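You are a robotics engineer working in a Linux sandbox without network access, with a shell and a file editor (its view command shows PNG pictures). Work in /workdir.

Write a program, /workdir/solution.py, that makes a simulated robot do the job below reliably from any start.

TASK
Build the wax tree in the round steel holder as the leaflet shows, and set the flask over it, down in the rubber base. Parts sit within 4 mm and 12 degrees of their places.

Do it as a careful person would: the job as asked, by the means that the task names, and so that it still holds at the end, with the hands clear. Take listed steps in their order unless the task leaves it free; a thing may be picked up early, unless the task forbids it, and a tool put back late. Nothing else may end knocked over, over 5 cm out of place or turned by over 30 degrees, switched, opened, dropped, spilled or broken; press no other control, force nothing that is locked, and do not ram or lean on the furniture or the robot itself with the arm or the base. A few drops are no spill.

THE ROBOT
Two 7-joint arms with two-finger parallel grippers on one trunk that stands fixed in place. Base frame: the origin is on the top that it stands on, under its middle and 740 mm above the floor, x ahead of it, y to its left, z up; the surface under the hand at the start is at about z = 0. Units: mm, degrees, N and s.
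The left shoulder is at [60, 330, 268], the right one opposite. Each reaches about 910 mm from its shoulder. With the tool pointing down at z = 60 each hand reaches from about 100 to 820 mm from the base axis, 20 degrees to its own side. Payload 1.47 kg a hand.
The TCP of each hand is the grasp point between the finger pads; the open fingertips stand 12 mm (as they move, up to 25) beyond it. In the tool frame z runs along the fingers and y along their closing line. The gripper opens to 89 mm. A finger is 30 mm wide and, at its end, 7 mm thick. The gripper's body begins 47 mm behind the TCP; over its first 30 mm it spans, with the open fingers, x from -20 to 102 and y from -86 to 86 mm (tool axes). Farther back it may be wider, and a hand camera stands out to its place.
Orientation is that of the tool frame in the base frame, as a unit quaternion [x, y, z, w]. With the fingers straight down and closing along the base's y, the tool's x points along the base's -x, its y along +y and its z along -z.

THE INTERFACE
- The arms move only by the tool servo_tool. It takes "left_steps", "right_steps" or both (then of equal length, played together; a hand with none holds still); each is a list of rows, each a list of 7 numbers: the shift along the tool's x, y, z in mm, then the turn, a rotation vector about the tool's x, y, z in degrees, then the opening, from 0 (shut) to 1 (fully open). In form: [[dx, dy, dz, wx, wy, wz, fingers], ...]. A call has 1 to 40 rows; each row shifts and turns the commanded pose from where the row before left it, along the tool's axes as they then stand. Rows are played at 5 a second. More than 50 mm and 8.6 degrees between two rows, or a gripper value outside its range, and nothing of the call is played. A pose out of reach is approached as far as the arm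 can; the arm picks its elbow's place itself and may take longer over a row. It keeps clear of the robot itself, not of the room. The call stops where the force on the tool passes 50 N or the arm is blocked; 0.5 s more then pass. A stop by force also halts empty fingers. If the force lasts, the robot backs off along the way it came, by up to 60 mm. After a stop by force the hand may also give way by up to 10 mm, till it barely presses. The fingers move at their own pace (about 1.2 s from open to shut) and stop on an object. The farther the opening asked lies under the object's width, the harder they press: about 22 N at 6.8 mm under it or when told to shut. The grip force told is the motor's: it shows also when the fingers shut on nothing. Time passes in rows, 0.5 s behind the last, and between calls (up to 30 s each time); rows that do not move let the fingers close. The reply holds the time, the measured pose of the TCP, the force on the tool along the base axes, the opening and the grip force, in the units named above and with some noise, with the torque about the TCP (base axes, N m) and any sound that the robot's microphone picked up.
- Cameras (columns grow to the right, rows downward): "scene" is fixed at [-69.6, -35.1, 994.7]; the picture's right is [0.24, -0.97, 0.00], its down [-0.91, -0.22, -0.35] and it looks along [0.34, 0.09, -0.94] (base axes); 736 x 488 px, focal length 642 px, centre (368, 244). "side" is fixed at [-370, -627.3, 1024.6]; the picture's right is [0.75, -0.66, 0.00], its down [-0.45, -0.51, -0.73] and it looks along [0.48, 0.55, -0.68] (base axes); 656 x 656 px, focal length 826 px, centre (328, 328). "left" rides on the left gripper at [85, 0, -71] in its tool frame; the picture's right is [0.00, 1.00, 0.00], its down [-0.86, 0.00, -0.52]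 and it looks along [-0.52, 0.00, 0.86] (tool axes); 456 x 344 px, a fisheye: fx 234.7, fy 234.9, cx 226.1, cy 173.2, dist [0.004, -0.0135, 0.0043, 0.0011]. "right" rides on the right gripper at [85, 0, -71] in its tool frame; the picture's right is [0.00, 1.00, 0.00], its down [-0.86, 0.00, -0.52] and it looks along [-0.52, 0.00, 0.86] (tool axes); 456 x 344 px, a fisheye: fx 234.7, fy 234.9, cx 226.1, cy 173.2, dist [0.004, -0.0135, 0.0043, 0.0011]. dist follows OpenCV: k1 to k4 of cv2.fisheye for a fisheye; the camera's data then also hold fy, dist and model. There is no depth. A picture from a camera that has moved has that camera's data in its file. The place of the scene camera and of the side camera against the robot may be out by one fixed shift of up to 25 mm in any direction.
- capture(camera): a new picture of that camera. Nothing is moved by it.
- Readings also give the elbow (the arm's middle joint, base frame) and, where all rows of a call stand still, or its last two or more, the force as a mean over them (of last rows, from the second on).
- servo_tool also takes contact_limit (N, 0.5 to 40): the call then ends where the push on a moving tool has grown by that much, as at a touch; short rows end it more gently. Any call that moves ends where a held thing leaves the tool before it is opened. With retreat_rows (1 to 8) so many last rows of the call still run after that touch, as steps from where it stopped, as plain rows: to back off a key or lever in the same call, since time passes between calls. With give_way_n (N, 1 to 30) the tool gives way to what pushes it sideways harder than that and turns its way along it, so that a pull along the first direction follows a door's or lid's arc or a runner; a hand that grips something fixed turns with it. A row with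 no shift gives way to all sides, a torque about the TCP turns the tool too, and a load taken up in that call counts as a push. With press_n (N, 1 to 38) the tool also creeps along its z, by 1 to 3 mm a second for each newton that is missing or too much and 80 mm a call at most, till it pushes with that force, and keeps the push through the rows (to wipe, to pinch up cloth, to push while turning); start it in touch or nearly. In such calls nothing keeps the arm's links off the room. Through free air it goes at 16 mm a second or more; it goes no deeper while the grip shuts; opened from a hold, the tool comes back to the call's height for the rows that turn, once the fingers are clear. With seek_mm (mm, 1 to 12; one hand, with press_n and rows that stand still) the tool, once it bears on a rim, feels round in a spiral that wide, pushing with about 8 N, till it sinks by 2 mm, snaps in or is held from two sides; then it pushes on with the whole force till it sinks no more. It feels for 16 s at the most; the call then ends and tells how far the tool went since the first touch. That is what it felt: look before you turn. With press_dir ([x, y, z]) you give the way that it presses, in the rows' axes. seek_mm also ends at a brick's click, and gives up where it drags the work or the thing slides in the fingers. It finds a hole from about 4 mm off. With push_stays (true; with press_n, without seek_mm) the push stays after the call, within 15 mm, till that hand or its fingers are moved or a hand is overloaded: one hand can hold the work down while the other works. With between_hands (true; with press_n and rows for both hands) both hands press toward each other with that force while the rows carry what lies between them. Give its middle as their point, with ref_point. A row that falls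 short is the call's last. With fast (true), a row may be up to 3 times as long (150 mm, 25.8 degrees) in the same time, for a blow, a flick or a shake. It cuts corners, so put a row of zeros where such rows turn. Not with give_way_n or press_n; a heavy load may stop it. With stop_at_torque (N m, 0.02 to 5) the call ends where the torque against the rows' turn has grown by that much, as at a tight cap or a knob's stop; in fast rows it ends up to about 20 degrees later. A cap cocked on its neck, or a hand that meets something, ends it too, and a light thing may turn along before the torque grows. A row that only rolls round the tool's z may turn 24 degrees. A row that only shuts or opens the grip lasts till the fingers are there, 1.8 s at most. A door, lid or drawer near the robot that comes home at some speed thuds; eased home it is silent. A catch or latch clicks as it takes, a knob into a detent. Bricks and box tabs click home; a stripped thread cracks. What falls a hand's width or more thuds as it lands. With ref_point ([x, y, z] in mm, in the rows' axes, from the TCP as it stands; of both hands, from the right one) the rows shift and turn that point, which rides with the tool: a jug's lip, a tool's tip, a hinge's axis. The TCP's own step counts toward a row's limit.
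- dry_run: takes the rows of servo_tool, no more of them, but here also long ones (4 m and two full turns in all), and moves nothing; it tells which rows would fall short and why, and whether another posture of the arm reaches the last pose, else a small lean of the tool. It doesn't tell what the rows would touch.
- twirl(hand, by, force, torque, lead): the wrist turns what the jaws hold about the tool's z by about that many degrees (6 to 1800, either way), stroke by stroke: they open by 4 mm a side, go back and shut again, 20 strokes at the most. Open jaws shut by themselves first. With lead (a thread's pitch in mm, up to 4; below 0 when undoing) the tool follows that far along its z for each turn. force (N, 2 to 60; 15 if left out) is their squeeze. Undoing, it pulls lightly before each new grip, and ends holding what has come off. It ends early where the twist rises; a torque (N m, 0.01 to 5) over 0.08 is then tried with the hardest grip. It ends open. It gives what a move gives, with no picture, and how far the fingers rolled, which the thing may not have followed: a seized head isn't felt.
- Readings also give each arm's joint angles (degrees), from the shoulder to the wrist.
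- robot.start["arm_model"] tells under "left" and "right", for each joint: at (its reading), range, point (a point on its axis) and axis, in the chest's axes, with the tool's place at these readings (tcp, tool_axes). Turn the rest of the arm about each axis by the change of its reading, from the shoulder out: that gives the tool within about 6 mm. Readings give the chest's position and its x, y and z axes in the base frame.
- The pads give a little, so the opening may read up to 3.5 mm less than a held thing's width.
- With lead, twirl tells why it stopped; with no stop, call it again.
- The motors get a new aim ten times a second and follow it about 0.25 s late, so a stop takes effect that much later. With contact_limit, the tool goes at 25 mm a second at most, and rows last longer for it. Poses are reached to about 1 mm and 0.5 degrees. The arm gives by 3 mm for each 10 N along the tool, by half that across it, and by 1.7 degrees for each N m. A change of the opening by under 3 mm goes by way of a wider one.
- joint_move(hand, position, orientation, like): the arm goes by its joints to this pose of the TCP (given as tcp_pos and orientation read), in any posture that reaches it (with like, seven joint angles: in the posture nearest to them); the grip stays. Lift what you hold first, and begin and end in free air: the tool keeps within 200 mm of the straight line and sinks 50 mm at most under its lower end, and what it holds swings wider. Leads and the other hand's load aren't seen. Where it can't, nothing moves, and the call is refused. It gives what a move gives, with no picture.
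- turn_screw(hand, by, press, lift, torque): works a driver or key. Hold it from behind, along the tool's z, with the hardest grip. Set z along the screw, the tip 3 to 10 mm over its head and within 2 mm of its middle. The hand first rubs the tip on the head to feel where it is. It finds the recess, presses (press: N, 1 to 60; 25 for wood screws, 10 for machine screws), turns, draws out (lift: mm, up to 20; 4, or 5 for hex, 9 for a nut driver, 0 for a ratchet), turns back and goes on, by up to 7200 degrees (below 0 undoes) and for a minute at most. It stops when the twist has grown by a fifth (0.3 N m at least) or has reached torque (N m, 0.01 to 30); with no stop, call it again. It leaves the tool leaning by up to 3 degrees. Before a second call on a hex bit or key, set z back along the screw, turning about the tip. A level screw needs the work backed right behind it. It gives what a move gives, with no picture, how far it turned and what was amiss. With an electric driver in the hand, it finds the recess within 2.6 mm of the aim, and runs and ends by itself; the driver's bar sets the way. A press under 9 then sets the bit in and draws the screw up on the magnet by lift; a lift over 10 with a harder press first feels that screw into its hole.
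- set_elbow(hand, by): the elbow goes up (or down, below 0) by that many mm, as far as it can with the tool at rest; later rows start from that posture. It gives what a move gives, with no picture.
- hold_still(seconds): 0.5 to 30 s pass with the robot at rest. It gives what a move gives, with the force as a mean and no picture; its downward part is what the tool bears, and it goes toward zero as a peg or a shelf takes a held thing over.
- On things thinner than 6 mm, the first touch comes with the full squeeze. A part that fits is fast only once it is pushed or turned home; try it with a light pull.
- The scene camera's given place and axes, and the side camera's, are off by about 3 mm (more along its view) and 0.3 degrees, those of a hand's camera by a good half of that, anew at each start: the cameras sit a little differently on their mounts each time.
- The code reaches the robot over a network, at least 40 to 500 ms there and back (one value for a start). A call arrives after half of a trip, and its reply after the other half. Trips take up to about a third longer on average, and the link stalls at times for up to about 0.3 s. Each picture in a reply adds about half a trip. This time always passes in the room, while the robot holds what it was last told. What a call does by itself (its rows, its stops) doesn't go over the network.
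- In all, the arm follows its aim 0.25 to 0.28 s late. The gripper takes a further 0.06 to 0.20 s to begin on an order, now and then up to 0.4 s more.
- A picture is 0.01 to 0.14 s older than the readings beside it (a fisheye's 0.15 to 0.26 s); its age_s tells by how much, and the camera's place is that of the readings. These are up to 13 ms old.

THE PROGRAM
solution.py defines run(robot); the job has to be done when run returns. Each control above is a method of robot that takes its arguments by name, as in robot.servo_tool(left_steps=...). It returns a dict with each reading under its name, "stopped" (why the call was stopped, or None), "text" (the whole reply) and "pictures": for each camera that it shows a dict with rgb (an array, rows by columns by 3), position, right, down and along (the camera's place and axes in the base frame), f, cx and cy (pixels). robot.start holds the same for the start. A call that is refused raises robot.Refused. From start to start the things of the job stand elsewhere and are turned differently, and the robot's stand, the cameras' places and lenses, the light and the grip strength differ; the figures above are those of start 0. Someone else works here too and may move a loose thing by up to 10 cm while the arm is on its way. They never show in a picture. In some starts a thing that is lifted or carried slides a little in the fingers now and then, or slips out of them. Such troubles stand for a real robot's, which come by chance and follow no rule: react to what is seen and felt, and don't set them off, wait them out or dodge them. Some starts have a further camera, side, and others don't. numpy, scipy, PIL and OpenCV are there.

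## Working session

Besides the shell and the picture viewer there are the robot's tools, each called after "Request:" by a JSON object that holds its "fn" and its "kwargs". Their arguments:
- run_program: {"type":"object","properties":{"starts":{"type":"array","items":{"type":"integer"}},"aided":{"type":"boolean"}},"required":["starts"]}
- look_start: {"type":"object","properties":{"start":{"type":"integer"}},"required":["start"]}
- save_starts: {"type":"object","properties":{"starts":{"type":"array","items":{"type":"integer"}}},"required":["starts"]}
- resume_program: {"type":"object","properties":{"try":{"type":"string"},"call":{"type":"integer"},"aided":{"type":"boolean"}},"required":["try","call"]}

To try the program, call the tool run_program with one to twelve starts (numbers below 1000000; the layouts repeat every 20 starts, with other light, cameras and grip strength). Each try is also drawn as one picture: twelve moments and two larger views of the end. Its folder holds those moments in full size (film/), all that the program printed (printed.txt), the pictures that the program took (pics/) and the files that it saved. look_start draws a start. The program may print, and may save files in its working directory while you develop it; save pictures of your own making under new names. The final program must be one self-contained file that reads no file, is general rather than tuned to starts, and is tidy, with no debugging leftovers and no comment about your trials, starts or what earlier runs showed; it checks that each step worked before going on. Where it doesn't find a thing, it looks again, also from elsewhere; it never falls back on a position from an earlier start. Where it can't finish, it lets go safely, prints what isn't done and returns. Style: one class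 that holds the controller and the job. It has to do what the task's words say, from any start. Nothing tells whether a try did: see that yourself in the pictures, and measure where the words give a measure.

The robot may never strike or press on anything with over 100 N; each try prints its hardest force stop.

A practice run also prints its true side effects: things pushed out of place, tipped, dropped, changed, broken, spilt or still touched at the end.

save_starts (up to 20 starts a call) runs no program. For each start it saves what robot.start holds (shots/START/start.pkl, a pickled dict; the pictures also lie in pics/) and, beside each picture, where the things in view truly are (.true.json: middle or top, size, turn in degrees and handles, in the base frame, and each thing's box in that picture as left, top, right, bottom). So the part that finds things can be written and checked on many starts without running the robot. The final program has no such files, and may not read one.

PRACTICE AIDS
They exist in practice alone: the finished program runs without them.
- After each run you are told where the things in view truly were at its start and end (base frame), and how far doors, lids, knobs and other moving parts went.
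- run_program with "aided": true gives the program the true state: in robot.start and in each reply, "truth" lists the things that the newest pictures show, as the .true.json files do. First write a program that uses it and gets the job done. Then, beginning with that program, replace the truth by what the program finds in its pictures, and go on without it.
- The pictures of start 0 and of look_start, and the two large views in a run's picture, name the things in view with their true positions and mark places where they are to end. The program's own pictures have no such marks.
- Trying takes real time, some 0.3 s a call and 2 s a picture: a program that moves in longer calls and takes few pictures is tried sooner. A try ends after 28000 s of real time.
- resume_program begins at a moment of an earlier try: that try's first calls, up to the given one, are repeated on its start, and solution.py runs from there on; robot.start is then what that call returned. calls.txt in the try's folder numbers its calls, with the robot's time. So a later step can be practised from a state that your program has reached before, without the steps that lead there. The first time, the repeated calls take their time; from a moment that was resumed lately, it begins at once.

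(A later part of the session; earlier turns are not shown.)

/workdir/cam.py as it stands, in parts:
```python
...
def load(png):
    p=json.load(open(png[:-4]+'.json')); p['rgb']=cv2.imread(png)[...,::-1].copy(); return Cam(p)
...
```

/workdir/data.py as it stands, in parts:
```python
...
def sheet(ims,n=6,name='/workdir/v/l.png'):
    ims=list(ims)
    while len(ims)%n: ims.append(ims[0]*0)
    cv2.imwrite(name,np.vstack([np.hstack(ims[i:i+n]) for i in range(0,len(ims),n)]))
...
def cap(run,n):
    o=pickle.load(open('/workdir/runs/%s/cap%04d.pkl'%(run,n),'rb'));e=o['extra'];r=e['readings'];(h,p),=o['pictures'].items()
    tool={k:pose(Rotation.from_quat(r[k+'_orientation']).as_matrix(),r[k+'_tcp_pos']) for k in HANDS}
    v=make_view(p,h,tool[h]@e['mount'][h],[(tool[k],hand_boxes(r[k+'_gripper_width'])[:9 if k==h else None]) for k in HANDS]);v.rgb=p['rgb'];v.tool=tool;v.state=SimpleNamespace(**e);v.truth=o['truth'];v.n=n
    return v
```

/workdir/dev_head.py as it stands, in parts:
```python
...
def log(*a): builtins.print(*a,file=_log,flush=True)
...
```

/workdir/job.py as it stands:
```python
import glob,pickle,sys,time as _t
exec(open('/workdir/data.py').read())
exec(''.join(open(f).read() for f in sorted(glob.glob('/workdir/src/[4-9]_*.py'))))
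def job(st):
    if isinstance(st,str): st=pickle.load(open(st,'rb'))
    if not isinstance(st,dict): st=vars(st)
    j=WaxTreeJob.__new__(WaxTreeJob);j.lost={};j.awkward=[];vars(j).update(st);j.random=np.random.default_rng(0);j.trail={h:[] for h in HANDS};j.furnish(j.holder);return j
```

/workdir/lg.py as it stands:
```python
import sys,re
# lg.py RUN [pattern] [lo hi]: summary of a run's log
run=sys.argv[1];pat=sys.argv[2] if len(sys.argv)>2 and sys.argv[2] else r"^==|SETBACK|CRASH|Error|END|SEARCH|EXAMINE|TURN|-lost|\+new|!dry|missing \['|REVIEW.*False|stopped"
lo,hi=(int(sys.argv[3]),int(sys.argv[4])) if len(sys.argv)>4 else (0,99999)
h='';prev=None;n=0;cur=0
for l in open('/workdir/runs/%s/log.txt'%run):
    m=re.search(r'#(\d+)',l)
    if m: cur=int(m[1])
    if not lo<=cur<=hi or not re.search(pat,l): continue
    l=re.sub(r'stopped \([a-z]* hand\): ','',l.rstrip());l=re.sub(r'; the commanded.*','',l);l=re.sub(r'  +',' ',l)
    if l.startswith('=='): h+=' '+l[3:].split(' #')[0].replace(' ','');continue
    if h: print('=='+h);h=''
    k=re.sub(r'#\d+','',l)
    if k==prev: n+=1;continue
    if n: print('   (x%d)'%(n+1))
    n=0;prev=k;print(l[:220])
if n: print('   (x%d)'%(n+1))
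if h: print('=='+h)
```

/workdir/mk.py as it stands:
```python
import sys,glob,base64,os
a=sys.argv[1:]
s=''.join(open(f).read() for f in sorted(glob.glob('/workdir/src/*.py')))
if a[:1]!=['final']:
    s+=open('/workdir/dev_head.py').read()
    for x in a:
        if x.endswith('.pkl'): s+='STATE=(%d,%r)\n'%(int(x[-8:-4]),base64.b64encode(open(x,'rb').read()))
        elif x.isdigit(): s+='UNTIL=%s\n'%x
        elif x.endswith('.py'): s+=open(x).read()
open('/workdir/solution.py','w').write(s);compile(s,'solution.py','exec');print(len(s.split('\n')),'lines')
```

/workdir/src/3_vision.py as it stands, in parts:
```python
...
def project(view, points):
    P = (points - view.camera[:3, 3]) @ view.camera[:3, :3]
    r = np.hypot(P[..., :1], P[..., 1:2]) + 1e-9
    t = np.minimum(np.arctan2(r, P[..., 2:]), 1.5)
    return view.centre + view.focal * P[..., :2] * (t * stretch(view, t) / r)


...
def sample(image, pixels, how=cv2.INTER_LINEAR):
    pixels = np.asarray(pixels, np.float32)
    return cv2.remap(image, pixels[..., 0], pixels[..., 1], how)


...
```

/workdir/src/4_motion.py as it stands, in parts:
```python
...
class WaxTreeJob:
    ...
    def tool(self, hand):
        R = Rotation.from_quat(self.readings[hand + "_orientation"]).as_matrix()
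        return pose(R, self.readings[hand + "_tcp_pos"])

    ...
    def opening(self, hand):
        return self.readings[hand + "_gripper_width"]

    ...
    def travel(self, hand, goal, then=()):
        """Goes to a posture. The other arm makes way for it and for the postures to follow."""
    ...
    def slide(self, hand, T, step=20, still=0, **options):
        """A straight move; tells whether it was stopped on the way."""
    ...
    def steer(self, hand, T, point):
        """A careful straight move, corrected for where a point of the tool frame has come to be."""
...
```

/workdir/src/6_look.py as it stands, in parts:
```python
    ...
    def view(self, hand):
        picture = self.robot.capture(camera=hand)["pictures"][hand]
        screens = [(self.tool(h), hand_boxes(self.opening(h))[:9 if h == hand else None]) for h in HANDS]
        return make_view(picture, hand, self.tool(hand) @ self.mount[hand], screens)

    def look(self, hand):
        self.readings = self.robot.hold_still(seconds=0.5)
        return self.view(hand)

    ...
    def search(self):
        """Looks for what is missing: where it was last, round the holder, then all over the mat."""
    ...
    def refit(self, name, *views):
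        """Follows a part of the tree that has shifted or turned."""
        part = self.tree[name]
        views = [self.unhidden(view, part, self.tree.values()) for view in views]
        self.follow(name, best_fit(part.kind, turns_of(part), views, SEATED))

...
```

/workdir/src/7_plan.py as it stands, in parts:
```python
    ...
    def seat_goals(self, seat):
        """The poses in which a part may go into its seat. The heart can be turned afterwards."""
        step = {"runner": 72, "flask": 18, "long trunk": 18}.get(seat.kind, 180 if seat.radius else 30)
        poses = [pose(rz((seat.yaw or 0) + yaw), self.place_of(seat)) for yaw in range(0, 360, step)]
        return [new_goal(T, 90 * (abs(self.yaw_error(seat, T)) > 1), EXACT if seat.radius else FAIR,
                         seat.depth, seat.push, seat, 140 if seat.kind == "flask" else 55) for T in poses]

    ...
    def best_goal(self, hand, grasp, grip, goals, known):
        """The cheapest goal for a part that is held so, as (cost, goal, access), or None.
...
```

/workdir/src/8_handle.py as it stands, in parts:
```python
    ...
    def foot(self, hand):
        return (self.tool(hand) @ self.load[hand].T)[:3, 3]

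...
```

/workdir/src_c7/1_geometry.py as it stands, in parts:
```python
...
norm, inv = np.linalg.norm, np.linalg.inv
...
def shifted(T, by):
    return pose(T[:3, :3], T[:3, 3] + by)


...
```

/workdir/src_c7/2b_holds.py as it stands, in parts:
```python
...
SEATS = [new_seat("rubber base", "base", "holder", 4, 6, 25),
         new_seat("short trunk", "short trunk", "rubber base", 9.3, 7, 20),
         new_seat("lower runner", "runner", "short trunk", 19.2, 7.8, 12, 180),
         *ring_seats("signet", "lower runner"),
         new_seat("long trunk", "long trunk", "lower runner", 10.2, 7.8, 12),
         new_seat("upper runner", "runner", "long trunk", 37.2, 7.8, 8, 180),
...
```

View /workdir/v/l.png

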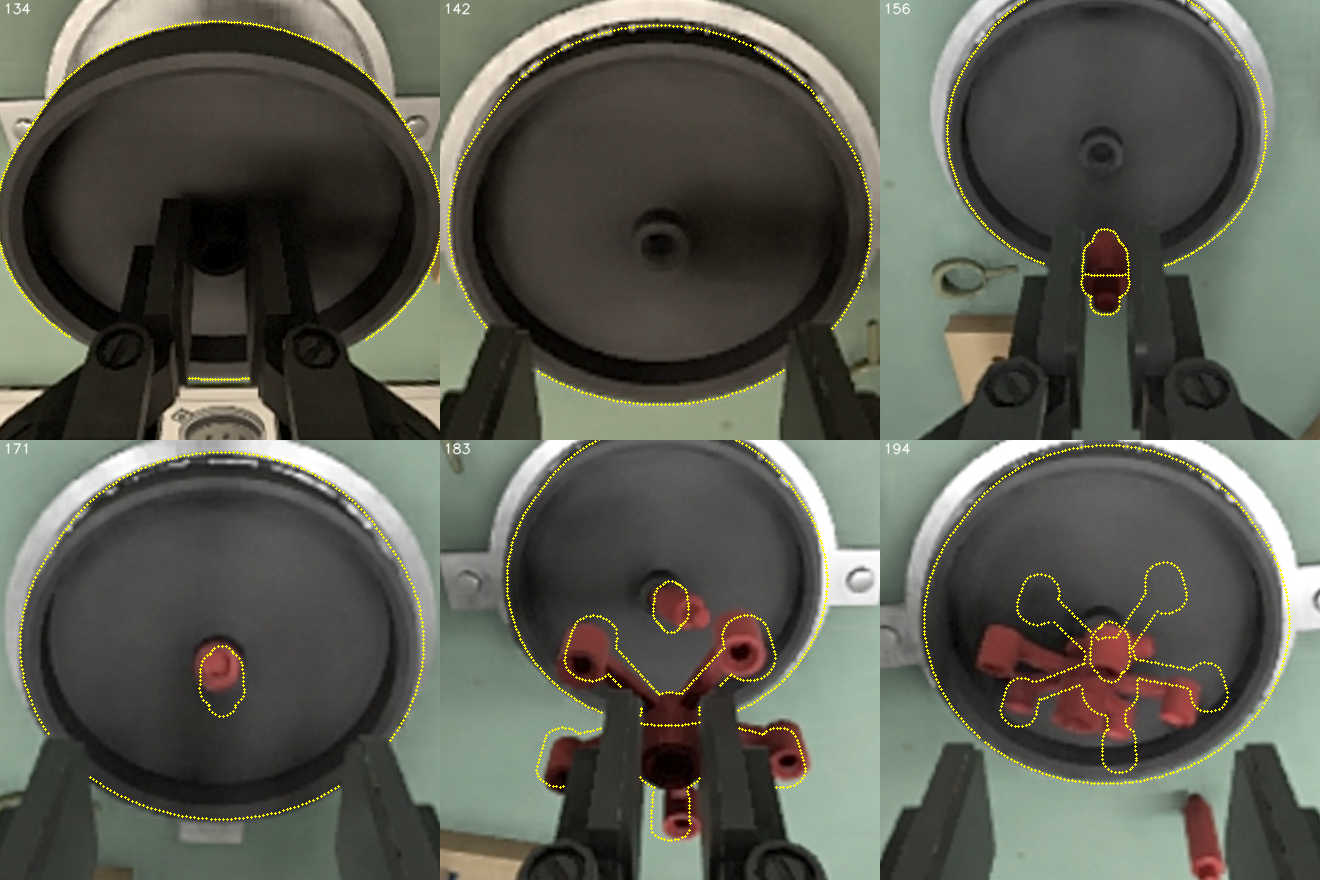

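```bash
cd /workdir && cat > t49.py <<'EOF'
import re,glob,sys,numpy as np
out={}
for f in sorted(sum([glob.glob('runs/%s*/log.txt'%r) for r in sys.argv[2:]],[])):
    L=open(f).read().split('\n')
    for i,l in enumerate(L):
        m=re.match(r' INSERT #(\d+) (.*?) (left|right)',l)
        if not m or not re.search(sys.argv[1],m[2]): continue
        e=next((k for k in range(i,len(L)) if 'LETGO' in L[k] or 'SETBACK' in L[k]),None)
        if e is None or 'LETGO' not in L[e]: continue
        off=np.array(re.search(r'off \[(.*?)\]',L[e])[1].split(),float)
        S=[re.search(r'servo . \[(.*?)\] F \[(.*?)\] w ([\d.]+) L([\d.]*) ?(\w*)',x) for x in L[i:e]];S=[x for x in S if x]
        P=np.array([x[1].split() for x in S],float);P=P-P[-1]+off
        ag=[re.search(r'agree ([\d.]+)',x)[1] for x in L[i:e+12] if 'agree' in x][:3]
        s=' '.join('%s:%.1f%s'%(x[4][:-2],p[2],'' if x[5]=='TOUCH' else '!' if x[5] else '~') for x,p in zip(S,P) if '.' in x[4])
        k0=[k for k,x in enumerate(S) if '.' in x[4]][0]
        out.setdefault(m[2],[]).append('%s %s | xy0 %s end %s %s'%(f[6:-8].replace('_start','/'),s,P[k0,:2].round(1),off[:2],' '.join(ag)))
for k,v in out.items(): print(k);print('\n'.join(re.sub(' +',' ',x) for x in v))
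EOF
python t49.py "trunk|lower" 019 023
```

```text
short trunk
19/0 3:3.9 5:3.8 8:-0.7~ | xy0 [-0.4 -0.4] end [-0.6 -0.2] 0.21 0.66 0.60
19/10 3:4.5 5:4.5 8:3.9 20:-1.2~ | xy0 [0. 0.9] end [0.4 0.3] 0.24 0.59 0.53
19/11 3:4.5 5:4.2 8:3.6 20:-0.8~ | xy0 [ 0. -0.1] end [ 0.7 -0.5] 0.32 0.72 0.62
19/2 3:4.6 5:4.6 8:4.4 20:-3.2~ | xy0 [-0.7 -0.4] end [ 0. -0.7] 0.54 0.68 0.46
19/3 3:5.9 5:5.6 8:4.3 20:-1.2~ | xy0 [0.4 0. ] end [-0. -0.5] 0.35 0.77 0.49
19/4 3:4.3 5:4.2 8:3.8 20:-0.9~ | xy0 [-0.4 -1.3] end [-0.4 -0.8] 0.27 0.75 0.64
19/6 3:4.1 5:4.1 8:-0.7 | xy0 [-0.1 0.1] end [0.1 0.1] 0.06 0.50 0.51
19/7 3:4.6 5:4.9 8:4.8 20:4.6 20:4.2 3:3.8 5:3.7 8:3.6 20:3.8 20:3.2 3:3.8 5:-0.9~ | xy0 [ 0.2 -0.5] end [-1.2 -0.5] 0.22 0.74 0.66
19/8 3:5.5 5:5.4 8:5.4 20:-0.1~ | xy0 [ 0.6 -0.2] end [ 1.1 -1.4] 0.63 0.69 0.73
19/9 3:4.1 5:-0.7~ | xy0 [ 0.3 -0.2] end [ 0.6 -0.3] 0.35 0.66 0.60
23/11 3:3.8 5:-0.7 | xy0 [-0.2 0.1] end [-0.1 -0.8] 0.28 0.75 0.53
23/13 3:5.7 5:5.0 8:4.7 20:3.1 20:2.2 3:5.3 5:5.3 8:5.3 20:4.3 20:3.9 3:-1.0~ | xy0 [-0.4 0.2] end [-1.9 -0.6] 0.22 0.74 0.62
23/15 3:4.0 5:3.9 8:-0.9 | xy0 [0.1 0.4] end [-0.2 0.4] 0.32 0.76 0.84
23/16 3:5.7 5:5.7 8:5.7 20:4.5 20:4.3 3:4.6 5:4.6 8:4.6 20:3.1 20:2.8~ 3:2.8 5:2.8 8:2.8 20:0.8~ | xy0 [ 0.1 -0.6] end [-1.6 -1.6] 0.19 0.65 0.04
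23/16 3:5.2 5:4.2 8:-0.6 | xy0 [ 0.1 -0. ] end [0.1 0.1] 0.48 0.52 0.38
23/17 3:5.6 5:5.7 8:5.6 20:2.0~ 20:-4.2~ | xy0 [-0.3 -0.6] end [ 0.2 -3.9] 0.63 0.73 0.41
23/18 3:6.1 5:6.0 8:5.9 20:2.4~ 20:-5.5! | xy0 [ 1. -0.9] end [ 1.7 -4.6] 0.31 0.56 0.42
23/19 3:5.4 5:5.1 8:4.3 20:-3.0~ | xy0 [0.3 0.7] end [0.2 0.3] 0.11 0.64 0.49
23/3 3:4.0 5:-0.6~ | xy0 [-0.4 -0.4] end [1. 0.1] 0.32 0.70 0.56
23/4 3:4.7 5:4.7 8:4.6 20:3.7 20:3.8 3:4.8 5:4.7 8:4.7 20:4.3 20:4.3 3:2.3 5:-2.3 | xy0 [-0.2 -0.4] end [-1.3 -0.7] 0.36 0.73 0.66
23/5 3:-0.6~ | xy0 [-0.4 1. ] end [-0.4 1. ] 0.59 0.62 0.70
lower runner
19/0 3:5.3 5:-0.2 | xy0 [ 0.2 -0.7] end [ 0.4 -0.5] 0.61 0.57 0.66
19/10 3:0.2 | xy0 [0.4 0. ] end [ 0.4 -0. ] 0.54 0.00 0.73
19/11 3:4.7 5:-0.1~ | xy0 [ 1.1 -1.1] end [ 0.9 -0.3] 0.47 0.40 0.62
19/2 3:0.1 | xy0 [-0.3 0. ] end [-0.3 -0. ] 0.65 0.42 0.49
19/3 3:5.2 5:-0.1~ | xy0 [0.5 0. ] end [0.4 0.3] 0.68 0.65 0.77
19/4 3:4.4 5:-0.3~ | xy0 [-0.4 -0.5] end [-0.6 -0.1] 0.65 0.69 0.71
19/6 3:7.2 5:7.1 8:6.9 12:4.7 12:3.8 3:3.7 5:3.7 8:3.8 12:3.0 12:2.8 3:-0.3~ | xy0 [-0.6 0.3] end [0.2 0.5] 0.25 0.53 0.50
19/7 3:0.0 | xy0 [-0.1 0.4] end [-0.1 0.4] 0.64 0.33 0.66
19/8 3:6.3 5:0.0~ | xy0 [ 1.1 -0.9] end [ 1. -0.6] 0.69 0.57 0.67
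19/9 3:4.8 5:0.0 | xy0 [ 0.5 -0.1] end [ 0.6 -0.1] 0.52 0.00 0.64
23/11 3:0.1 | xy0 [ 0. -0.3] end [ 0. -0.3] 0.47 0.52 0.62
23/13 3:-0.5 | xy0 [0.6 0.2] end [0.6 0.2] 0.78 0.34 0.57
23/15 3:4.8 5:-0.4~ | xy0 [-0. 0.4] end [ 0.2 -0.4] 0.75 0.48 0.71
23/16 3:4.9 5:4.3 8:-0.5~ | xy0 [-0.6 -0.4] end [-0.7 0.3] 0.58 0.84 0.66
23/17 3:8.3 5:8.1 3:5.9 5:5.2 8:0.3~ | xy0 [ 0.4 -0.5] end [ 0.8 -1. ] 0.58 0.46 0.60
23/18 3:4.0 5:3.3 8:2.0~ 12:-1.2~ | xy0 [ 0.4 -0.4] end [ 2.7 -0.7] 0.71 0.49 0.13
23/19 3:0.0~ | xy0 [-1. -0.2] end [-1. -0.2] 0.56 0.78 0.72
23/3 3:5.9 5:5.6 8:4.2 12:-0.3~ | xy0 [0.1 0.5] end [0. 1.4] 0.62 0.63 0.76
23/4 3:5.6 5:-0.2 | xy0 [ 1.2 -0.1] end [-0.1 -0.1] 0.65 0.58 0.73
23/5 3:0.1~ | xy0 [ 0.6 -0.2] end [ 0.6 -0.2] 0.81 0.56 0.50
long trunk
19/0 3:-0.4 | xy0 [0.4 0. ] end [ 0.4 -0. ] 0.38 0.62 0.47
19/10 3:-0.3 | xy0 [ 0.4 -0.6] end [ 0.4 -0.6] 0.67 0.57 0.61
19/11 3:-0.1 | xy0 [ 0.3 -1.1] end [ 0.3 -1.1] 0.66 0.68 0.58
19/2 3:-0.3~ | xy0 [-0.3 -0.5] end [-0.3 -0.5] 0.49 0.69 0.61
19/6 3:0.1 | xy0 [1.1 0.5] end [1.1 0.5] 0.59 0.59 0.34
19/7 3:-0.4 | xy0 [-0.3 -0.1] end [-0.3 -0.1] 0.44 0.49 0.33
19/8 3:-0.4 | xy0 [0.2 0.7] end [0.2 0.7] 0.59 0.49 0.45
19/9 3:-0.3 | xy0 [-0.2 0.3] end [-0.2 0.3] 0.47 0.79 0.58
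23/11 3:-0.3 | xy0 [-0.3 -0.6] end [-0.3 -0.6] 0.46 0.67 0.57
23/15 3:-0.5~ | xy0 [0.6 0.4] end [0.6 0.4] 0.53 0.69 0.54
23/16 3:-0.4 | xy0 [-0.8 -0.4] end [-0.8 -0.4] 0.47 0.50 0.33
23/4 3:-0.4 | xy0 [ 0. -0.5] end [-0. -0.5] 0.49 0.77 0.40
23/5 3:0.4~ | xy0 [-0.2 -1.4] end [-0.2 -1.4] 0.60 0.83 0.52
```

```bash
cd /workdir && cat > t50.py <<'EOF'
exec(open('/workdir/job.py').read())
import re
def boss(view,place,reach=3):
    steps=np.arange(-reach-8,reach+8.1,.25)
    grid=place+np.stack(np.meshgrid(steps,steps,[0]),-1)[:,:,0]
    im=np.log(sample(view.colour,project(view,grid),cv2.INTER_CUBIC).mean(2).clip(0)+.05)
    r=np.hypot(*np.mgrid[-28:29,-28:29])/4
    k=np.exp(-((r-5)/.8)**2);k/=k.sum();k2=np.exp(-((r-2.8)/.9)**2);k-=k2/k2.sum()
    d=cv2.filter2D(im,-1,k)[32:-32,32:-32];_,b,_,(c,w)=cv2.minMaxLoc(d)
    return grid[w+32,c+32],b,im
ims=[];E=[]
for f in sorted(glob.glob('runs/0[12][39]*/log.txt')):
    run=f[5:-8];t=open(f).read();m=re.search(r' INSERT #(\d+) short trunk',t)
    if not m or run<'019': continue
    n=int(m[1])+2;v=cap(run,n);j=job(v.state)
    tr=None
    for k in range(n,0,-1):
        try: o=pickle.load(open('runs/%s/cap%04d.pkl'%(run,k),'rb'))
        except FileNotFoundError: continue
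        c=[u['centre'] for u in o['truth'] if 'sprue' in u['name']]
        if c: tr=np.array(c[0][:2]);break
    b0=j.tree['rubber base'].T[:2,3].copy();j.refit('rubber base',v);b1=j.tree['rubber base'].T[:2,3]
    p,b,im=boss(v,j.holder*[1,1,0]+20*Z)
    E.append([j.holder[:2]-tr,b0-tr,b1-tr,p[:2]-tr]);print(run,tr,*np.round(E[-1],1),round(b,2))
    ims.append(cv2.resize(cv2.normalize(im,None,0,255,cv2.NORM_MINMAX).astype(np.uint8),(160,160)))
print(np.sqrt((np.array(E)**2).sum(2).mean(0)));sheet(ims,7)
EOF
OMP_NUM_THREADS=1 python t50.py
```

```text
019_start0 [337. -71.] [0.1 1. ] [ 0.5 -0.4] [-0.8  0.1] [-0.2  0.3] 0.64
019_start10 [337.  30.] [-0.   0.1] [ 1.2 -0.3] [-0.8 -1.6] [-0.5 -0.9] 0.49
019_start11 [287. -20.] [-0.  -0.2] [-1.3 -0.7] [-1.3 -0.6] [-1.  -1.2] 0.66
019_start2 [337. -70.] [0.1 0.1] [ 0.5 -0.7] [ 0.1 -0.1] [2.1 0.1] 0.96
019_start3 [337. -71.] [0.1 1. ] [-0.2 -0.4] [0.3 1. ] [ 0.3 -0.2] 0.45
019_start4 [238. -70.] [-0.9  0.1] [0.5 0.4] [-0.2  0.8] [-1.7 -0.4] 0.67
019_start6 [288. -20.] [-1.  0.] [ 0.3 -0.7] [1.2 0.3] [ 2.  -0.7] 0.67
019_start7 [337. -19.] [-0. -1.] [-0.1 -0.7] [-0.1 -0.3] [-1.3 -1. ] 0.84
019_start8 [337.  31.] [-0.1 -1. ] [ 1.5 -1.7] [ 0.6 -0.6] [ 0.9 -1. ] 0.75
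019_start9 [337. -20.] [0.  0.1] [ 1.2 -0.8] [-1.1 -0.9] [-1.  -0.9] 0.7
023_start11 [288. -20.] [-0.9 -0.1] [-1.1  0.3] [-0.5  0.3] [-1.4 -0.6] 0.67
023_start13 [288. -20.] [-0.9 -0. ] [ 0.2 -0.2] [-0.2  0.2] [-1.7 -0.8] 0.81
023_start15 [288. -20.] [-1.  0.] [-0.6 -1.2] [-0.3 -1.3] [-0.3 -1.2] 0.53
023_start16 [288. -70.] [-1.   0.1] [ 0.4 -0.3] [0.8 0.1] [-0.5 -1.4] 0.62
023_start17 [337. -69.] [ 0.1 -1. ] [0.7 0.6] [-0.3 -1.6] [-0.1 -1.8] 0.54
023_start18 [337. -70.] [0.1 0.1] [-1.6  0.2] [-0.4 -1.5] [-0.2 -0.9] 0.56
023_start19 [238.  30.] [-0.9  0.1] [-2.3 -0.4] [0.6 1.2] [0.3 0.6] 0.74
023_start3 [337. -71.] [0.1 1. ] [1. 0.] [0.1 1. ] [ 0.6 -0.7] 0.45
023_start4 [238. -70.] [-1.  0.] [ 0.7 -0.1] [0.2 0.2] [-1. -1.] 0.67
023_start5 [238. -70.] [-0.9  0.1] [-0.5 -1.3] [-0.6  1. ] [ 0.6 -0.9] 0.45
[0.85 1.23 1.1  1.41]
```

View /workdir/v/l.png

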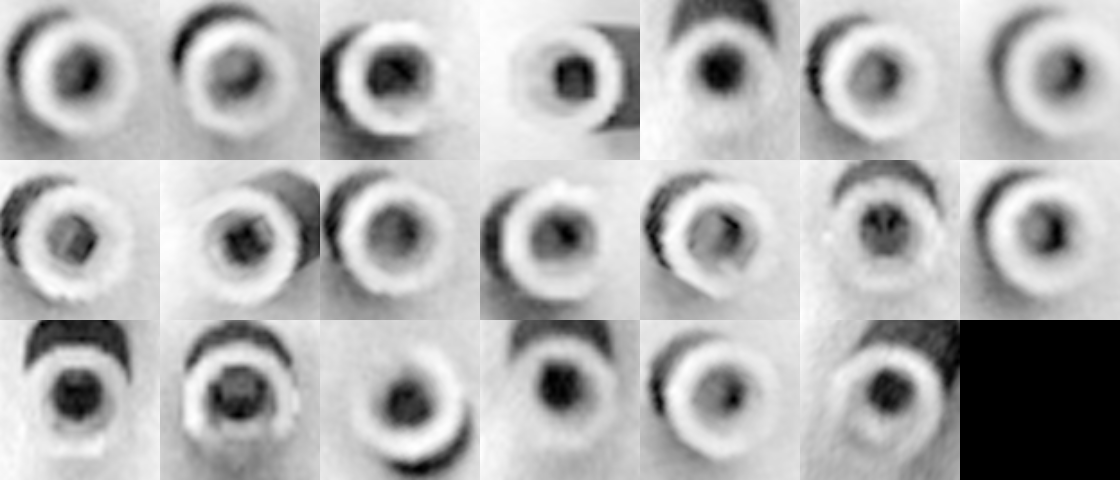

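```bash
cd /workdir && cat > ex33.py <<'EOF'
def _work(j):
    h='left';load=j.load[h];seat=SEATS[1];load.setbacks=0
    j.tree['rubber base'].T[:2,3]=j.holder[:2]
    _,goal,way=j.best_goal(h,load.hold,load.T,j.seat_goals(seat),{})
    j.travel(h,way.above,[way.at]);T=goal.T@inv(load.T);foot=load.T[:3,3]
    def tr(tag):
        j.look(h);t={u['name']:u for u in j.robot.truth}
        a=t.get('short wax trunk');b=t.get('rubber sprue base')
        log('@',tag,'foot',(j.foot(h)-goal.T[:3,3]).round(1),'w',j.opening(h),'trunk',a and (np.array(a['centre'])-j.foot(h)-13.5*Z,a['tilt']),'base',b and b['centre'])
    for off in ([0,0],[1.5,0],[0,1.5],[-1.5,0],[0,-1.5],[2,-2],[-2,2],[2.5,0],[0,-2.5],[-2.5,0]):
        j.steer(h,shifted(T,[*off,goal.depth+2.5]),foot);tr('over %s'%off)
        j.slide(h,shifted(j.aim[h],-(goal.depth+4)*Z),step=.6,contact_limit=3);log('@  touch',(j.foot(h)-goal.T[:3,3]).round(1))
        if j.foot(h)[2]-goal.T[2,3]>1:
            t0=j.robot.t
            j.readings=j.robot.servo_tool(**{h+'_steps':[[0]*7]*5},press_n=8,seek_mm=3);j.aim[h]=j.tool(h)
            log('@  seek %.1fs'%(j.robot.t-t0),(j.foot(h)-goal.T[:3,3]).round(1),[l for l in j.readings['text'].split('\n') if not l.startswith(('left_','right_','chest','time'))][:3])
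        tr(' in')
        j.slide(h,shifted(j.aim[h],14*Z),step=2)
WaxTreeJob.work=_work
EOF
python mk.py runs/023_start18/state0151.pkl ex33.py
```

```text
2014 lines
```

Request:
{"fn": "resume_program", "kwargs": {"try": "023_start18", "call": 151, "aided": true}}

```text
start 18: the program ran to its end; ended at 446 s after 95 calls; force stops 0; side effects: wt short is still touched; picture: runs/025_start18/film.png
truly, at the start (base frame, mm): rubber sprue base middle [438.0, -216.0, 10.0], turned -167.0 degrees; short wax trunk middle [559.0, 229.0, 14.0], turned -166.0 degrees; wax runner middle [307.0, -275.0, 9.0], turned -3.0 degrees; green signet pattern middle [398.0, 4.0, 4.0], turned 99.0 degrees; green signet pattern middle [107.0, 87.0, 13.0], turned -97.0 degrees; green signet pattern middle [462.0, -49.0, 4.0], turned 107.0 degrees; green signet pattern middle [294.0, -46.0, 11.0], turned 30.0 degrees; green signet pattern middle [300.0, 77.0, 4.0], turned -151.0 degrees; long wax trunk middle [250.0, -99.0, 23.0], turned -141.0 degrees; wax runner middle [217.0, -166.0, 9.0], turned 62.0 degrees; blue band pattern middle [193.0, 164.0, 25.0], turned -12.0 degrees; blue band pattern middle [184.0, 124.0, 25.0], turned -12.0 degrees; blue band pattern middle [176.0, 85.0, 25.0], turned -12.0 degrees; blue band pattern middle [167.0, 46.0, 25.0], turned -12.0 degrees; blue band pattern middle [159.0, 7.0, 25.0], turned -12.0 degrees; purple heart pattern middle [282.0, 326.0, 18.0], turned -95.0 degrees
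truly, at the end (base frame, mm): rubber sprue base middle [336.0, -70.0, 14.0], turned -164.0 degrees; short wax trunk middle [336.0, -70.0, 40.0], turned -167.0 degrees; wax runner middle [307.0, -275.0, 9.0], turned -3.0 degrees; green signet pattern middle [398.0, 4.0, 4.0], turned 99.0 degrees; green signet pattern middle [107.0, 87.0, 13.0], turned -97.0 degrees; green signet pattern middle [462.0, -49.0, 4.0], turned 107.0 degrees; green signet pattern middle [295.0, 187.0, 4.0], turned 1.0 degrees; green signet pattern middle [300.0, 77.0, 4.0], turned -151.0 degrees; long wax trunk middle [250.0, -99.0, 23.0], turned -141.0 degrees; wax runner middle [217.0, -166.0, 9.0], turned 62.0 degrees; blue band pattern middle [193.0, 164.0, 25.0], turned -12.0 degrees; blue band pattern middle [184.0, 124.0, 25.0], turned -12.0 degrees; blue band pattern middle [176.0, 85.0, 25.0], turned -12.0 degrees; blue band pattern middle [167.0, 46.0, 25.0], turned -12.0 degrees; blue band pattern middle [159.0, 7.0, 25.0], turned -12.0 degrees; purple heart pattern middle [282.0, 326.0, 18.0], turned -95.0 degrees
```

```bash
cd /workdir && grep "^@" runs/025_start18/log.txt | sed 's/array//;s/  */ /g' | cut -c1-330
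```

```text
@ over [0, 0] foot [ 0.3 0.3 10.6] w 12.0 trunk (([-0.4, 0.5, 0.6]), 0) base [337.0, -70.0, 14.0]
@ touch [0.7 0. 4.3]
@ seek 3.4s [ 0. 0.4 -1.2] ["left joints allow a turn about the tool's z of: [180.0, -250.0]", 'the left tool went since the first touch: [-0.6, 1.2, -5.1]', 'stopped in row 5 (left hand): it sank and bears again, or is held from two sides; the commanded pose is now the measured one']
@ in foot [ 0.2 0.3 -1.2] w 12.0 trunk (([-0.2, 0.6, 0.4]), 1) base [337.0, -69.0, 14.0]
@ over [1.5, 0] foot [1.1 0.3 9. ] w 12.0 trunk (([-0.2, 0.5, 0.2]), 2) base [337.0, -69.0, 14.0]
@ touch [ 0.8 -0.4 4.1]
@ seek 3.2s [ 0.3 0.1 -1.1] ["left joints allow a turn about the tool's z of: [180.0, -250.0]", 'the left tool went since the first touch: [-0.3, 1.0, -5.2]', 'stopped in row 5 (left hand): it sank and bears again, or is held from two sides; the commanded pose is now the measured one']
@ in foot [ 0.4 0.1 -1. ] w 12.0 trunk (([0.5, 0.8, 0.2]), 2) base [337.0, -69.0, 14.0]
@ over [0, 1.5] foot [0. 2. 9.2] w 12.0 trunk (([-0.1, 0.9, -0. ]), 2) base [337.0, -69.0, 14.0]
@ touch [-0.1 0.3 2.7]
@ seek 7.3s [-1.1 1.1 -1.2] ["left joints allow a turn about the tool's z of: [180.0, -250.0]", 'the left tool went since the first touch: [-2.2, 1.0, 0.2]', 'stopped in row 5 (left hand): it sank and bears again, or is held from two sides; the commanded pose is now the measured one']
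@ in foot [-1.1 1. -1.2] w 12.0 trunk (([ 0. , -0.1, 0.4]), 4) base [336.0, -69.0, 14.0]
@ over [-1.5, 0] foot [-1.4 0.1 9.8] w 12.0 trunk (([ 0.3, -0.2, 0.4]), 3) base [336.0, -70.0, 14.0]
@ touch [-0.8 -0.6 3.9]
@ seek 3.0s [-1.1 0.4 -1.7] ["left joints allow a turn about the tool's z of: [180.0, -250.0]", 'the left tool went since the first touch: [-0.5, 1.1, -5.0]', 'stopped in row 5 (left hand): it sank and bears again, or is held from two sides; the commanded pose is now the measured one']
@ in foot [-1.2 0.2 -1.7] w 12.0 trunk (([ 0.1, -0.3, 0.9]), 0) base [336.0, -70.0, 14.0]
@ over [0, -1.5] foot [-0.3 -1.6 9.8] w 12.0 trunk (([0.2, 0.5, 0.4]), 1) base [336.0, -69.0, 14.0]
@ touch [-0.3 -1.8 4.8]
@ seek 7.0s [-0.7 0.1 -1.8] ["left joints allow a turn about the tool's z of: [180.0, -250.0]", 'the left tool went since the first touch: [-0.8, 2.3, -6.5]', 'stopped in row 5 (left hand): it sank and bears again, or is held from two sides; the commanded pose is now the measured one']
@ in foot [-0.4 0.1 -1.8] w 12.0 trunk (([0.3, 0.8, 1. ]), 1) base [336.0, -69.0, 14.0]
@ over [2, -2] foot [ 2. -2.3 10.2] w 12.0 trunk (([-0.1, 0.2, 1. ]), 1) base [337.0, -69.0, 14.0]
@ touch [ 1.8 -2.2 5.7]
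@ seek 5.0s [-1. -0.1 -2.1] ["left joints allow a turn about the tool's z of: [180.0, -250.0]", 'the left tool went since the first touch: [-2.9, 2.5, -7.8]', 'stopped in row 5 (left hand): it sank and bears again, or is held from two sides; the commanded pose is now the measured one']
@ in foot [-0.9 -0.1 -2.1] w 12.0 trunk (([-0.2, 1. , 1.3]), 1) base [336.0, -69.0, 14.0]
@ over [-2, 2] foot [-2.1 2.2 9.7] w 12.0 trunk (([0. , 0.7, 1.5]), 1) base [336.0, -69.0, 14.0]
@ touch [-1.7 0.8 3.8]
@ seek 2.8s [-1.2 -0.3 -2.3] ["left joints allow a turn about the tool's z of: [180.0, -250.0]", 'the left tool went since the first touch: [0.4, -0.3, -5.1]', 'stopped in row 5 (left hand): it sank and bears again, or is held from two sides; the commanded pose is now the measured one']
@ in foot [-1.1 -0.3 -2.3] w 12.0 trunk (([-0. , 1.2, 1.5]), 1) base [336.0, -69.0, 14.0]
@ over [2.5, 0] foot [ 2.3 -0.4 9.6] w 12.0 trunk (([0.7, 0.3, 1.6]), 2) base [336.0, -69.0, 14.0]
@ touch [2.7 0.2 5.2]
@ seek 8.1s [-0.7 0.6 -2.5] ["left joints allow a turn about the tool's z of: [180.0, -250.0]", 'the left tool went since the first touch: [-4.2, 0.9, -7.6]', 'stopped in row 5 (left hand): it sank and bears again, or is held from two sides; the commanded pose is now the measured one']
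@ in foot [-0.6 0.7 -2.5] w 11.8 trunk (([-0.5, 0.2, 1.7]), 0) base [336.0, -69.0, 14.0]
@ over [0, -2.5] foot [ 0.3 -2.9 9.9] w 11.8 trunk (([-0.4, 0.8, 2.3]), 0) base [337.0, -69.0, 14.0]
@ touch [ 0.7 -2.2 4.5]
@ seek 6.1s [-1.1 -0.5 -2.8] ["left joints allow a turn about the tool's z of: [180.0, -250.0]", 'the left tool went since the first touch: [-2.1, 2.0, -7.3]', 'stopped in row 5 (left hand): it sank and bears again, or is held from two sides; the commanded pose is now the measured one']
@ in foot [-1.1 -0.6 -2.8] w 11.8 trunk (([0. , 0.5, 2. ]), 0) base [336.0, -70.0, 14.0]
@ over [-2.5, 0] foot [-3.4 -0.5 9. ] w 11.8 trunk (([0.3, 0.3, 2.2]), 1) base [336.0, -70.0, 14.0]
@ touch [-2.5 -0.6 3.1]
@ seek 3.6s [-1.4 -0.5 -2.7] ["left joints allow a turn about the tool's z of: [180.0, -250.0]", 'the left tool went since the first touch: [0.3, 0.5, -5.2]', 'stopped in row 5 (left hand): it sank and bears again, or is held from two sides; the commanded pose is now the measured one']
@ in foot [-1.4 -0.6 -2.7] w 11.8 trunk (([0.3, 0.5, 1.9]), 0) base [336.0, -70.0, 14.0]
```

```bash
cd /workdir && python t49.py "base|flask|upper|heart" 019 023 | cut -c1-150
```

```text
rubber base
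19/0 3:-0.1 | xy0 [-0.2 -0.4] end [-0.2 -0.4] 0.77 0.71
19/10 3:-0.1 | xy0 [-0.1 0.2] end [-0.1 0.2] 0.86 0.67
19/11 3:2.0 5:0.0 | xy0 [ 0.6 -0.5] end [ 0.7 -0.5] 0.82 0.71
19/2 3:0.1 | xy0 [0.5 0.4] end [0.5 0.4] 0.85 0.61
19/3 3:0.2 | xy0 [ 0.1 -0.1] end [ 0.1 -0.1] 0.86 0.74
19/4 3:3.4 5:1.2 8:0.1 | xy0 [ 0.9 -0.2] end [0.6 0.2] 0.79 0.70
19/5 3:7.0 5:4.2 8:3.0 25:2.1 25:2.1 3:5.8 5:3.8 8:3.6 25:3.1 25:2.9 3:2.2 5:2.2 8:2.1 25:2.2 25:2.0 | xy0 [-0.6 -0.7] end [-1.1 -0.5] 0.41 0.23
19/6 3:0.5 | xy0 [ 0.7 -0.1] end [ 0.7 -0.1] 0.83 0.75
19/7 3:-0.1 | xy0 [-0.2 0.8] end [-0.2 0.8] 0.75 0.66
19/8 3:1.5 5:1.5 8:0.2 | xy0 [-0.9 0.4] end [-0.4 0.9] 0.76 0.54
19/9 3:0.0 | xy0 [-0.1 -0.3] end [-0.1 -0.3] 0.80 0.67
23/11 3:0.0 | xy0 [0.6 0.4] end [0.6 0.4] 0.81 0.63
23/12 3:1.1 5:0.2 | xy0 [0. 0.7] end [-0.6 0.4] 0.83 0.54
23/13 3:-0.1 | xy0 [0.2 0.3] end [0.2 0.3] 0.80 0.77
23/15 3:2.1 5:1.3 8:1.3 25:0.0! | xy0 [ 0.3 -0.6] end [ 0.6 -0.2] 0.90 0.73
23/16 3:0.9 | xy0 [0.6 0.4] end [0.6 0.4] 0.75 0.77
23/17 3:0.2 | xy0 [-0.2 0.3] end [-0.2 0.3] 0.77 0.68
23/18 3:0.3 | xy0 [0.5 0.2] end [0.5 0.2] 0.91 0.61
23/19 3:1.1 5:0.1 | xy0 [0.8 1. ] end [0.9 0. ] 0.85 0.52
23/3 3:0.2 | xy0 [-0.5 -0.5] end [-0.5 -0.5] 0.89 0.66
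23/4 3:1.2 5:0.1 | xy0 [ 0. -0.5] end [ 0.5 -0.4] 0.83 0.71
23/5 3:1.9 5:0.3 | xy0 [0.8 0.3] end [0.8 0.1] 0.90 0.55
upper runner
19/0 3:0.1 | xy0 [ 1. -0.6] end [ 1. -0.6] 0.75 0.28 0.54
19/10 3:0.3~ | xy0 [1. 0.7] end [1. 0.7] 0.80 0.44 0.63
19/11 3:0.5 | xy0 [0.8 0.5] end [0.8 0.5] 0.66 0.58 0.72
19/2 3:0.4~ | xy0 [-0.1 0.1] end [-0.1 0.1] 0.67 0.35 0.46
19/6 3:0.5 | xy0 [0.5 0.9] end [0.5 0.9] 0.88 0.21 0.60
19/7 3:0.1 | xy0 [-0.1 -0.5] end [-0.1 -0.5] 0.79 0.31 0.58
19/8 3:0.5 | xy0 [ 0.7 -1.3] end [ 0.7 -1.3] 0.84 0.47 0.59
19/9 3:0.7 | xy0 [0.3 0.2] end [0.3 0.2] 0.64 0.24 0.61
23/11 3:0.3 | xy0 [-0.2 0.2] end [-0.2 0.2] 0.70 0.50 0.72
23/15 3:0.2 | xy0 [0.9 0.4] end [0.9 0.4] 0.77 0.38 0.60
23/16 3:0.4~ | xy0 [0.3 0.9] end [0.3 0.9] 0.47 0.00 0.51
23/4 3:0.6 | xy0 [-0.1 -0.3] end [-0.1 -0.3] 0.63 0.31 0.47
23/5 3:7.6 5:7.7 3:0.7 | xy0 [ 0.6 -1.1] end [1.6 0.5] 0.81 0.61 0.68
heart
19/0 3:0.1~ | xy0 [ 1.1 -0.6] end [ 1.1 -0.6] 0.14 0.61 0.62
19/10 3:0.3 | xy0 [0.3 0.5] end [0.3 0.5] 0.60 0.53 0.56
19/2 3:0.3 | xy0 [ 0. -1.3] end [ 0. -1.3] 0.38 0.69 0.67
19/6 3:8.3 5:8.1 3:8.5 5:8.4 3:0.5 | xy0 [0.3 0.1] end [-2.6 -0.3] 0.18 0.54 0.75
19/7 3:0.3 | xy0 [-0.2 1. ] end [-0.2 1. ] 0.21 0.50 0.58
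19/8 3:0.4 | xy0 [ 0.1 -1.1] end [ 0.1 -1.1] 0.65 0.51 0.64
19/9 3:0.0 | xy0 [0. 0.1] end [-0. 0.1] 0.35 0.61 0.63
23/11 3:0.8 | xy0 [0.4 0.6] end [0.4 0.6] 0.37 0.68 0.70
23/15 3:0.7 | xy0 [0.9 0.1] end [0.9 0.1] 0.51 0.64 0.59
23/16 3:0.1~ | xy0 [-0.9 0. ] end [-0.9 0. ] 0.11 0.72 0.54
23/4 3:0.4 | xy0 [ 0.9 -0.5] end [ 0.9 -0.5] 0.31 0.67 0.70
23/5 3:0.7 | xy0 [0.9 1. ] end [0.9 1. ] 0.68 0.51 0.58
flask
19/0 3:12.5 5:12.0 8:1.0 20:-0.5~ | xy0 [1.3 0.2] end [0.4 0.7] 0.52 0.48
19/10 3:12.5 5:0.4 | xy0 [-0.5 -0.4] end [-0.3 -0.1] 0.62 0.45
19/2 3:0.8 | xy0 [-0.7 0.1] end [-0.7 0.1] 0.57 0.56
19/6 3:12.0 5:11.8 8:10.7 20:0.1~ | xy0 [-0.5 0.6] end [ 0. -0.6] 0.46 0.38
19/7 3:12.1 5:12.0 8:11.7 20:-0.2~ | xy0 [-0.1 0.3] end [1.5 0.2] 0.67 0.50
19/8 3:12.5 5:11.1 8:-0.1~ | xy0 [0.6 0.5] end [ 1.2 -0.5] 0.60 0.63
19/9 3:13.1 5:12.6 8:12.6 20:0.2~ | xy0 [0.7 0.9] end [-0.1 0.5] 0.60 0.53
23/11 3:0.5 | xy0 [0.4 0.4] end [0.4 0.4] 0.62 0.67
23/15 3:0.7 | xy0 [ 0.4 -0.2] end [ 0.4 -0.2] 0.52 0.49
23/16 3:16.7 5:16.4 3:16.2 5:15.8 3:16.5 5:16.2 3:5.1 5:4.8 8:4.8 20:4.4~ 20:1.9~ 3:12.8 5:2.1 8:2.0~ 20:1.8~ 20:-2.4~ | xy0 [-0.8 0.9] end [ 0.9 -2.4
23/4 3:4.0 5:3.6 8:3.5 20:3.3~ 20:1.5~ | xy0 [ 2.5 -0.9] end [ 2.9 -6.1] 0.48 0.49
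23/5 3:3.4 5:3.2 8:2.9 20:2.7~ 20:2.3~ 3:8.3 5:2.6 8:2.6 20:2.3~ 20:1.9~ | xy0 [-0.4 -0.3] end [ 3.1 -2.7] 0.43 0.47
```

```bash
cd /workdir && for s in 4 5; do n=$(grep "== flask" runs/023_start$s/log.txt | sed 's/.*#\([0-9]*\).*/\1/' | head -1); python lg.py 023_start$s "." $n 9999 | grep -v "L$" | cut -c1-140; done
```

```text
 #993 capture left
 REFIT #993 upper runner [ 0.1 -0. ] yaw -179.3 -> -179.5 agree 0.51
 CONFIRM #993 band 1 ['0.97', '0.92', '0.98']
 CONFIRM #993 band 2 ['0.96', '0.96', '0.96']
 CONFIRM #993 band 3 ['0.96', '0.97', '0.97']
 CONFIRM #993 band 4 ['0.90', '0.96', '0.97']
 CONFIRM #993 band 5 ['0.97', '0.97', '0.98']
 CONFIRM #993 heart ['0.94', '0.96', '0.95']
REVIEW #993 True [('upper runner', 0), ('band 1', 3), ('band 2', -2), ('band 3', 0), ('band 4', 1), ('band 5', 0), ('heart', 0)]
== flask
PICK #993 left flask[369.9 318.1 65. ] y32 t0 s0.84 tilt 0 cost 35 hold 0 seat
 #995 1648s joint l [339.4 282.3 180. ] F [ 0.9 0.1 -0.5] w 49.9 [ 2 -36 8 156 5 59 -35]
 #997 capture left
 #1000 1653s servo l [340.3 281.5 144.3] F [0.6 0.3 0.6] w 11.9 L4
 #1004 1657s servo l [340. 281. 124.4] F [ 0.2 0.2 -0.4] w 11.9 L3
 got w 5.0 (4.4) flask[370.3 318. 65. ] y33 t0 s0.85
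 #1007 1662s joint l [339.2 279.3 224.2] F [ 0.8 0.4 -3. ] w 5.0 [ 2 -38 7 150 5 68 -34]
 #1008 1664s joint l [200.3 -97.5 273.2] F [-0.1 -0.6 -4.8] w 5.0 [ 51 -6 20 115 2 70 16]
 INSERT #1008 flask left yaw 18 lean 0
 #1010 capture left
 GAUGE #1010 1 flask agree 0.48 dfoot [-0.2 1.8 0. ] drot [ 0.2 -0.5 1. ]
 slid 1.97
 #1012 1672s servo l [199.1 -98.4 150.8] F [ 0.3 0.4 -3.9] w 5.0 L4
 #1013 1677s servo l [199.6 -97.7 137.1] F [-0.1 -0.3 -3.1] w 5.0 L3.0 TOUCH
 #1014 1679s servo l [199.4 -98.1 136.7] F [ 0.3 0.2 -2.5] w 5.0 L5.0 TOUCH
 #1015 1680s servo l [199.2 -98.6 136.6] F [ 0.3 1.5 -2.2] w 5.0 L8.0 TOUCH
 #1016 1681s servo l [ 199. -101.1 136.4] F [-5.3 5.2 12.8] w 5.0 L20.0
 #1017 1683s servo l [ 200. -102.9 134.6] F [-5.7 6.4 25.7] w 5.0 L20.0
 LETGO foot [241. -75.9 10.5] off [ 2.9 -6.1 1.5]
 #1022 capture left
 REFIT #1022 flask [-1.5 -1.3] yaw 18.1 -> 22.0 agree 0.49
 CONFIRM #1022 flask ['0.80']
 #1023 1693s joint l [261.9 -94.4 198.2] F [0. 0.7 0.5] w 50.1 [ 52 9 11 109 2 71 18]
 #1026 capture left
 #1027 1698s joint l [262.1 -45.6 198.4] F [ 0. -0.4 -0.6] w 88.9 [ 48 -8 9 131 13 55 94]
 #1029 capture left
 #1030 1704s joint l [202.6 -70.3 198.2] F [0.2 0. 0. ] w 88.9 [ 69 -8 6 132 -11 54 -100]
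 #1032 capture left
 REFIT #1032 flask [ 0.3 -0.4] yaw 22.0 -> 22.0 agree 0.52
 CONFIRM #1032 flask ['0.84', '0.83', '0.78']
REVIEW #1032 True []
 #1033 1708s joint l [424.5 176.6 440.7] F [ 0.5 -0.6 0.1] w 88.9 [ 1 -12 1 100 33 100 -15]
END 1708s #1033 cpu 377
 #1077 capture right
 REFIT #1077 upper runner [-0.2 0.3] yaw 36.4 -> 36.3 agree 0.38
 CONFIRM #1077 band 1 ['0.97', '0.97', '0.96']
 CONFIRM #1077 band 2 ['0.92', '0.94', '0.92']
 CONFIRM #1077 band 3 ['0.96', '0.93', '0.98']
 CONFIRM #1077 band 4 ['0.96', '0.94', '0.96']
 CONFIRM #1077 band 5 ['0.89', '0.96', '0.96']
 CONFIRM #1077 heart ['0.95', '0.96', '0.96']
REVIEW #1077 True [('upper runner', 0), ('band 1', 1), ('band 2', -1), ('band 3', 0), ('band 4', 0), ('band 5', 1), ('heart', 0)]
== flask
PICK #1077 left flask[516.4 287.7 65. ] y-4 t0 s0.90 tilt 0 cost 38 hold 0 seat
 #1078 1956s joint l [542. 247.3 179.8] F [0.2 1.7 0. ] w 50.1 [ 6 7 4 117 -1 56 -137]
 #1080 capture left
 #1083 1962s servo l [541.3 247. 144.2] F [-0.4 1. 0.3] w 11.8 L4
 #1085 1965s servo l [543.3 247.5 125. ] F [-0.1 0.5 0.3] w 11.8 L3
 got w 4.8 (4.4) flask[516.6 287.4 65. ] y-3 t0 s0.89
 #1088 1971s joint r [ 424.7 -176.6 440. ] F [-0.7 0.1 -0.1] w 89.1 [ 1 -12 1 100 33 100 -15]
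 #1089 1973s joint l [542.4 247.1 370.4] F [ 0.2 -0.3 -3.2] w 4.8 [ 5 3 5 90 0 87 -137]
 #1090 1976s joint l [285.1 -68. 274.1] F [ 0.1 -0.3 -3.4] w 4.8 [ 76 -4 -14 113 -1 70 -28]
 INSERT #1090 flask left yaw 54 lean 0
 #1092 capture left
 GAUGE #1092 1 flask agree 0.43 dfoot [-0.1 -1.8 0. ] drot [ 0.4 -0.1 -0.3]
 slid 1.27
 #1094 1984s servo l [284.2 -68.3 150.2] F [ 0.2 -0.2 -4.4] w 4.8 L4
 #1098 1993s servo l [285.7 -68.1 137.3] F [-0.5 -0.8 -2.1] w 4.8 L3.0 TOUCH
 #1099 1995s servo l [285.8 -68.8 137.1] F [ 1.8 -0.6 -2.3] w 4.8 L5.0 TOUCH
 #1100 1996s servo l [286.2 -68.9 136.8] F [-0.5 0. -2.2] w 4.8 L8.0 TOUCH
 #1101 1998s servo l [286.5 -69.1 136.6] F [-1.4 3.8 12.1] w 4.8 L20.0
 #1102 1999s servo l [288.2 -70.3 136.2] F [-1.7 7.1 25.9] w 4.8 L20.0
 #1104 2002s servo l [285.4 -66.8 146.1] F [-1.1 -1. -4. ] w 4.8 L4
 #1108 2008s servo l [286.4 -68.6 142.2] F [-0.6 -0.4 -5. ] w 4.8 L3.0 TOUCH
 #1109 2011s servo l [286.9 -68.7 136.5] F [-0.9 -0.7 -1.8] w 4.8 L5.0 TOUCH
 #1110 2013s servo l [286.8 -68.4 136.5] F [ 0. -1.8 -2.3] w 4.8 L8.0 TOUCH
 #1111 2014s servo l [287.8 -69.4 136.2] F [-2.2 3.8 12.9] w 4.8 L20.0
 #1112 2015s servo l [289.2 -70.5 135.8] F [-3.8 6.7 26.8] w 4.8 L20.0
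 LETGO foot [240.5 -71.8 10.9] off [ 3.1 -2.7 1.9]
 #1117 capture left
 REFIT #1117 flask [ 1.2 -0.1] yaw 54.2 -> 52.8 agree 0.47
 CONFIRM #1117 flask ['0.81']
 #1118 2026s joint l [ 223.6 -102.1 200.6] F [-0.5 0.5 0.1] w 50.1 [ 76 6 -4 114 -7 68 -39]
 #1121 capture left
 #1122 2032s joint l [269.1 -83.8 200.5] F [ 0.1 -0.2 0.3] w 88.5 [ 61 6 0 112 6 69 33]
 #1124 capture left
 #1125 2038s joint l [205.1 -56.4 200.6] F [ 0.5 -0.1 0.1] w 88.5 [ 72 -14 1 138 -10 49 -126]
 #1127 capture left
 REFIT #1127 flask [ 0.7 -0.4] yaw 52.8 -> 45.7 agree 0.48
 CONFIRM #1127 flask ['0.83', '0.84', '0.80']
REVIEW #1127 True []
 #1128 2043s joint l [424.7 176.8 440.9] F [0.7 0. 0. ] w 88.5 [ 2 -12 1 100 33 100 -14]
END 2043s #1128 cpu 397
```

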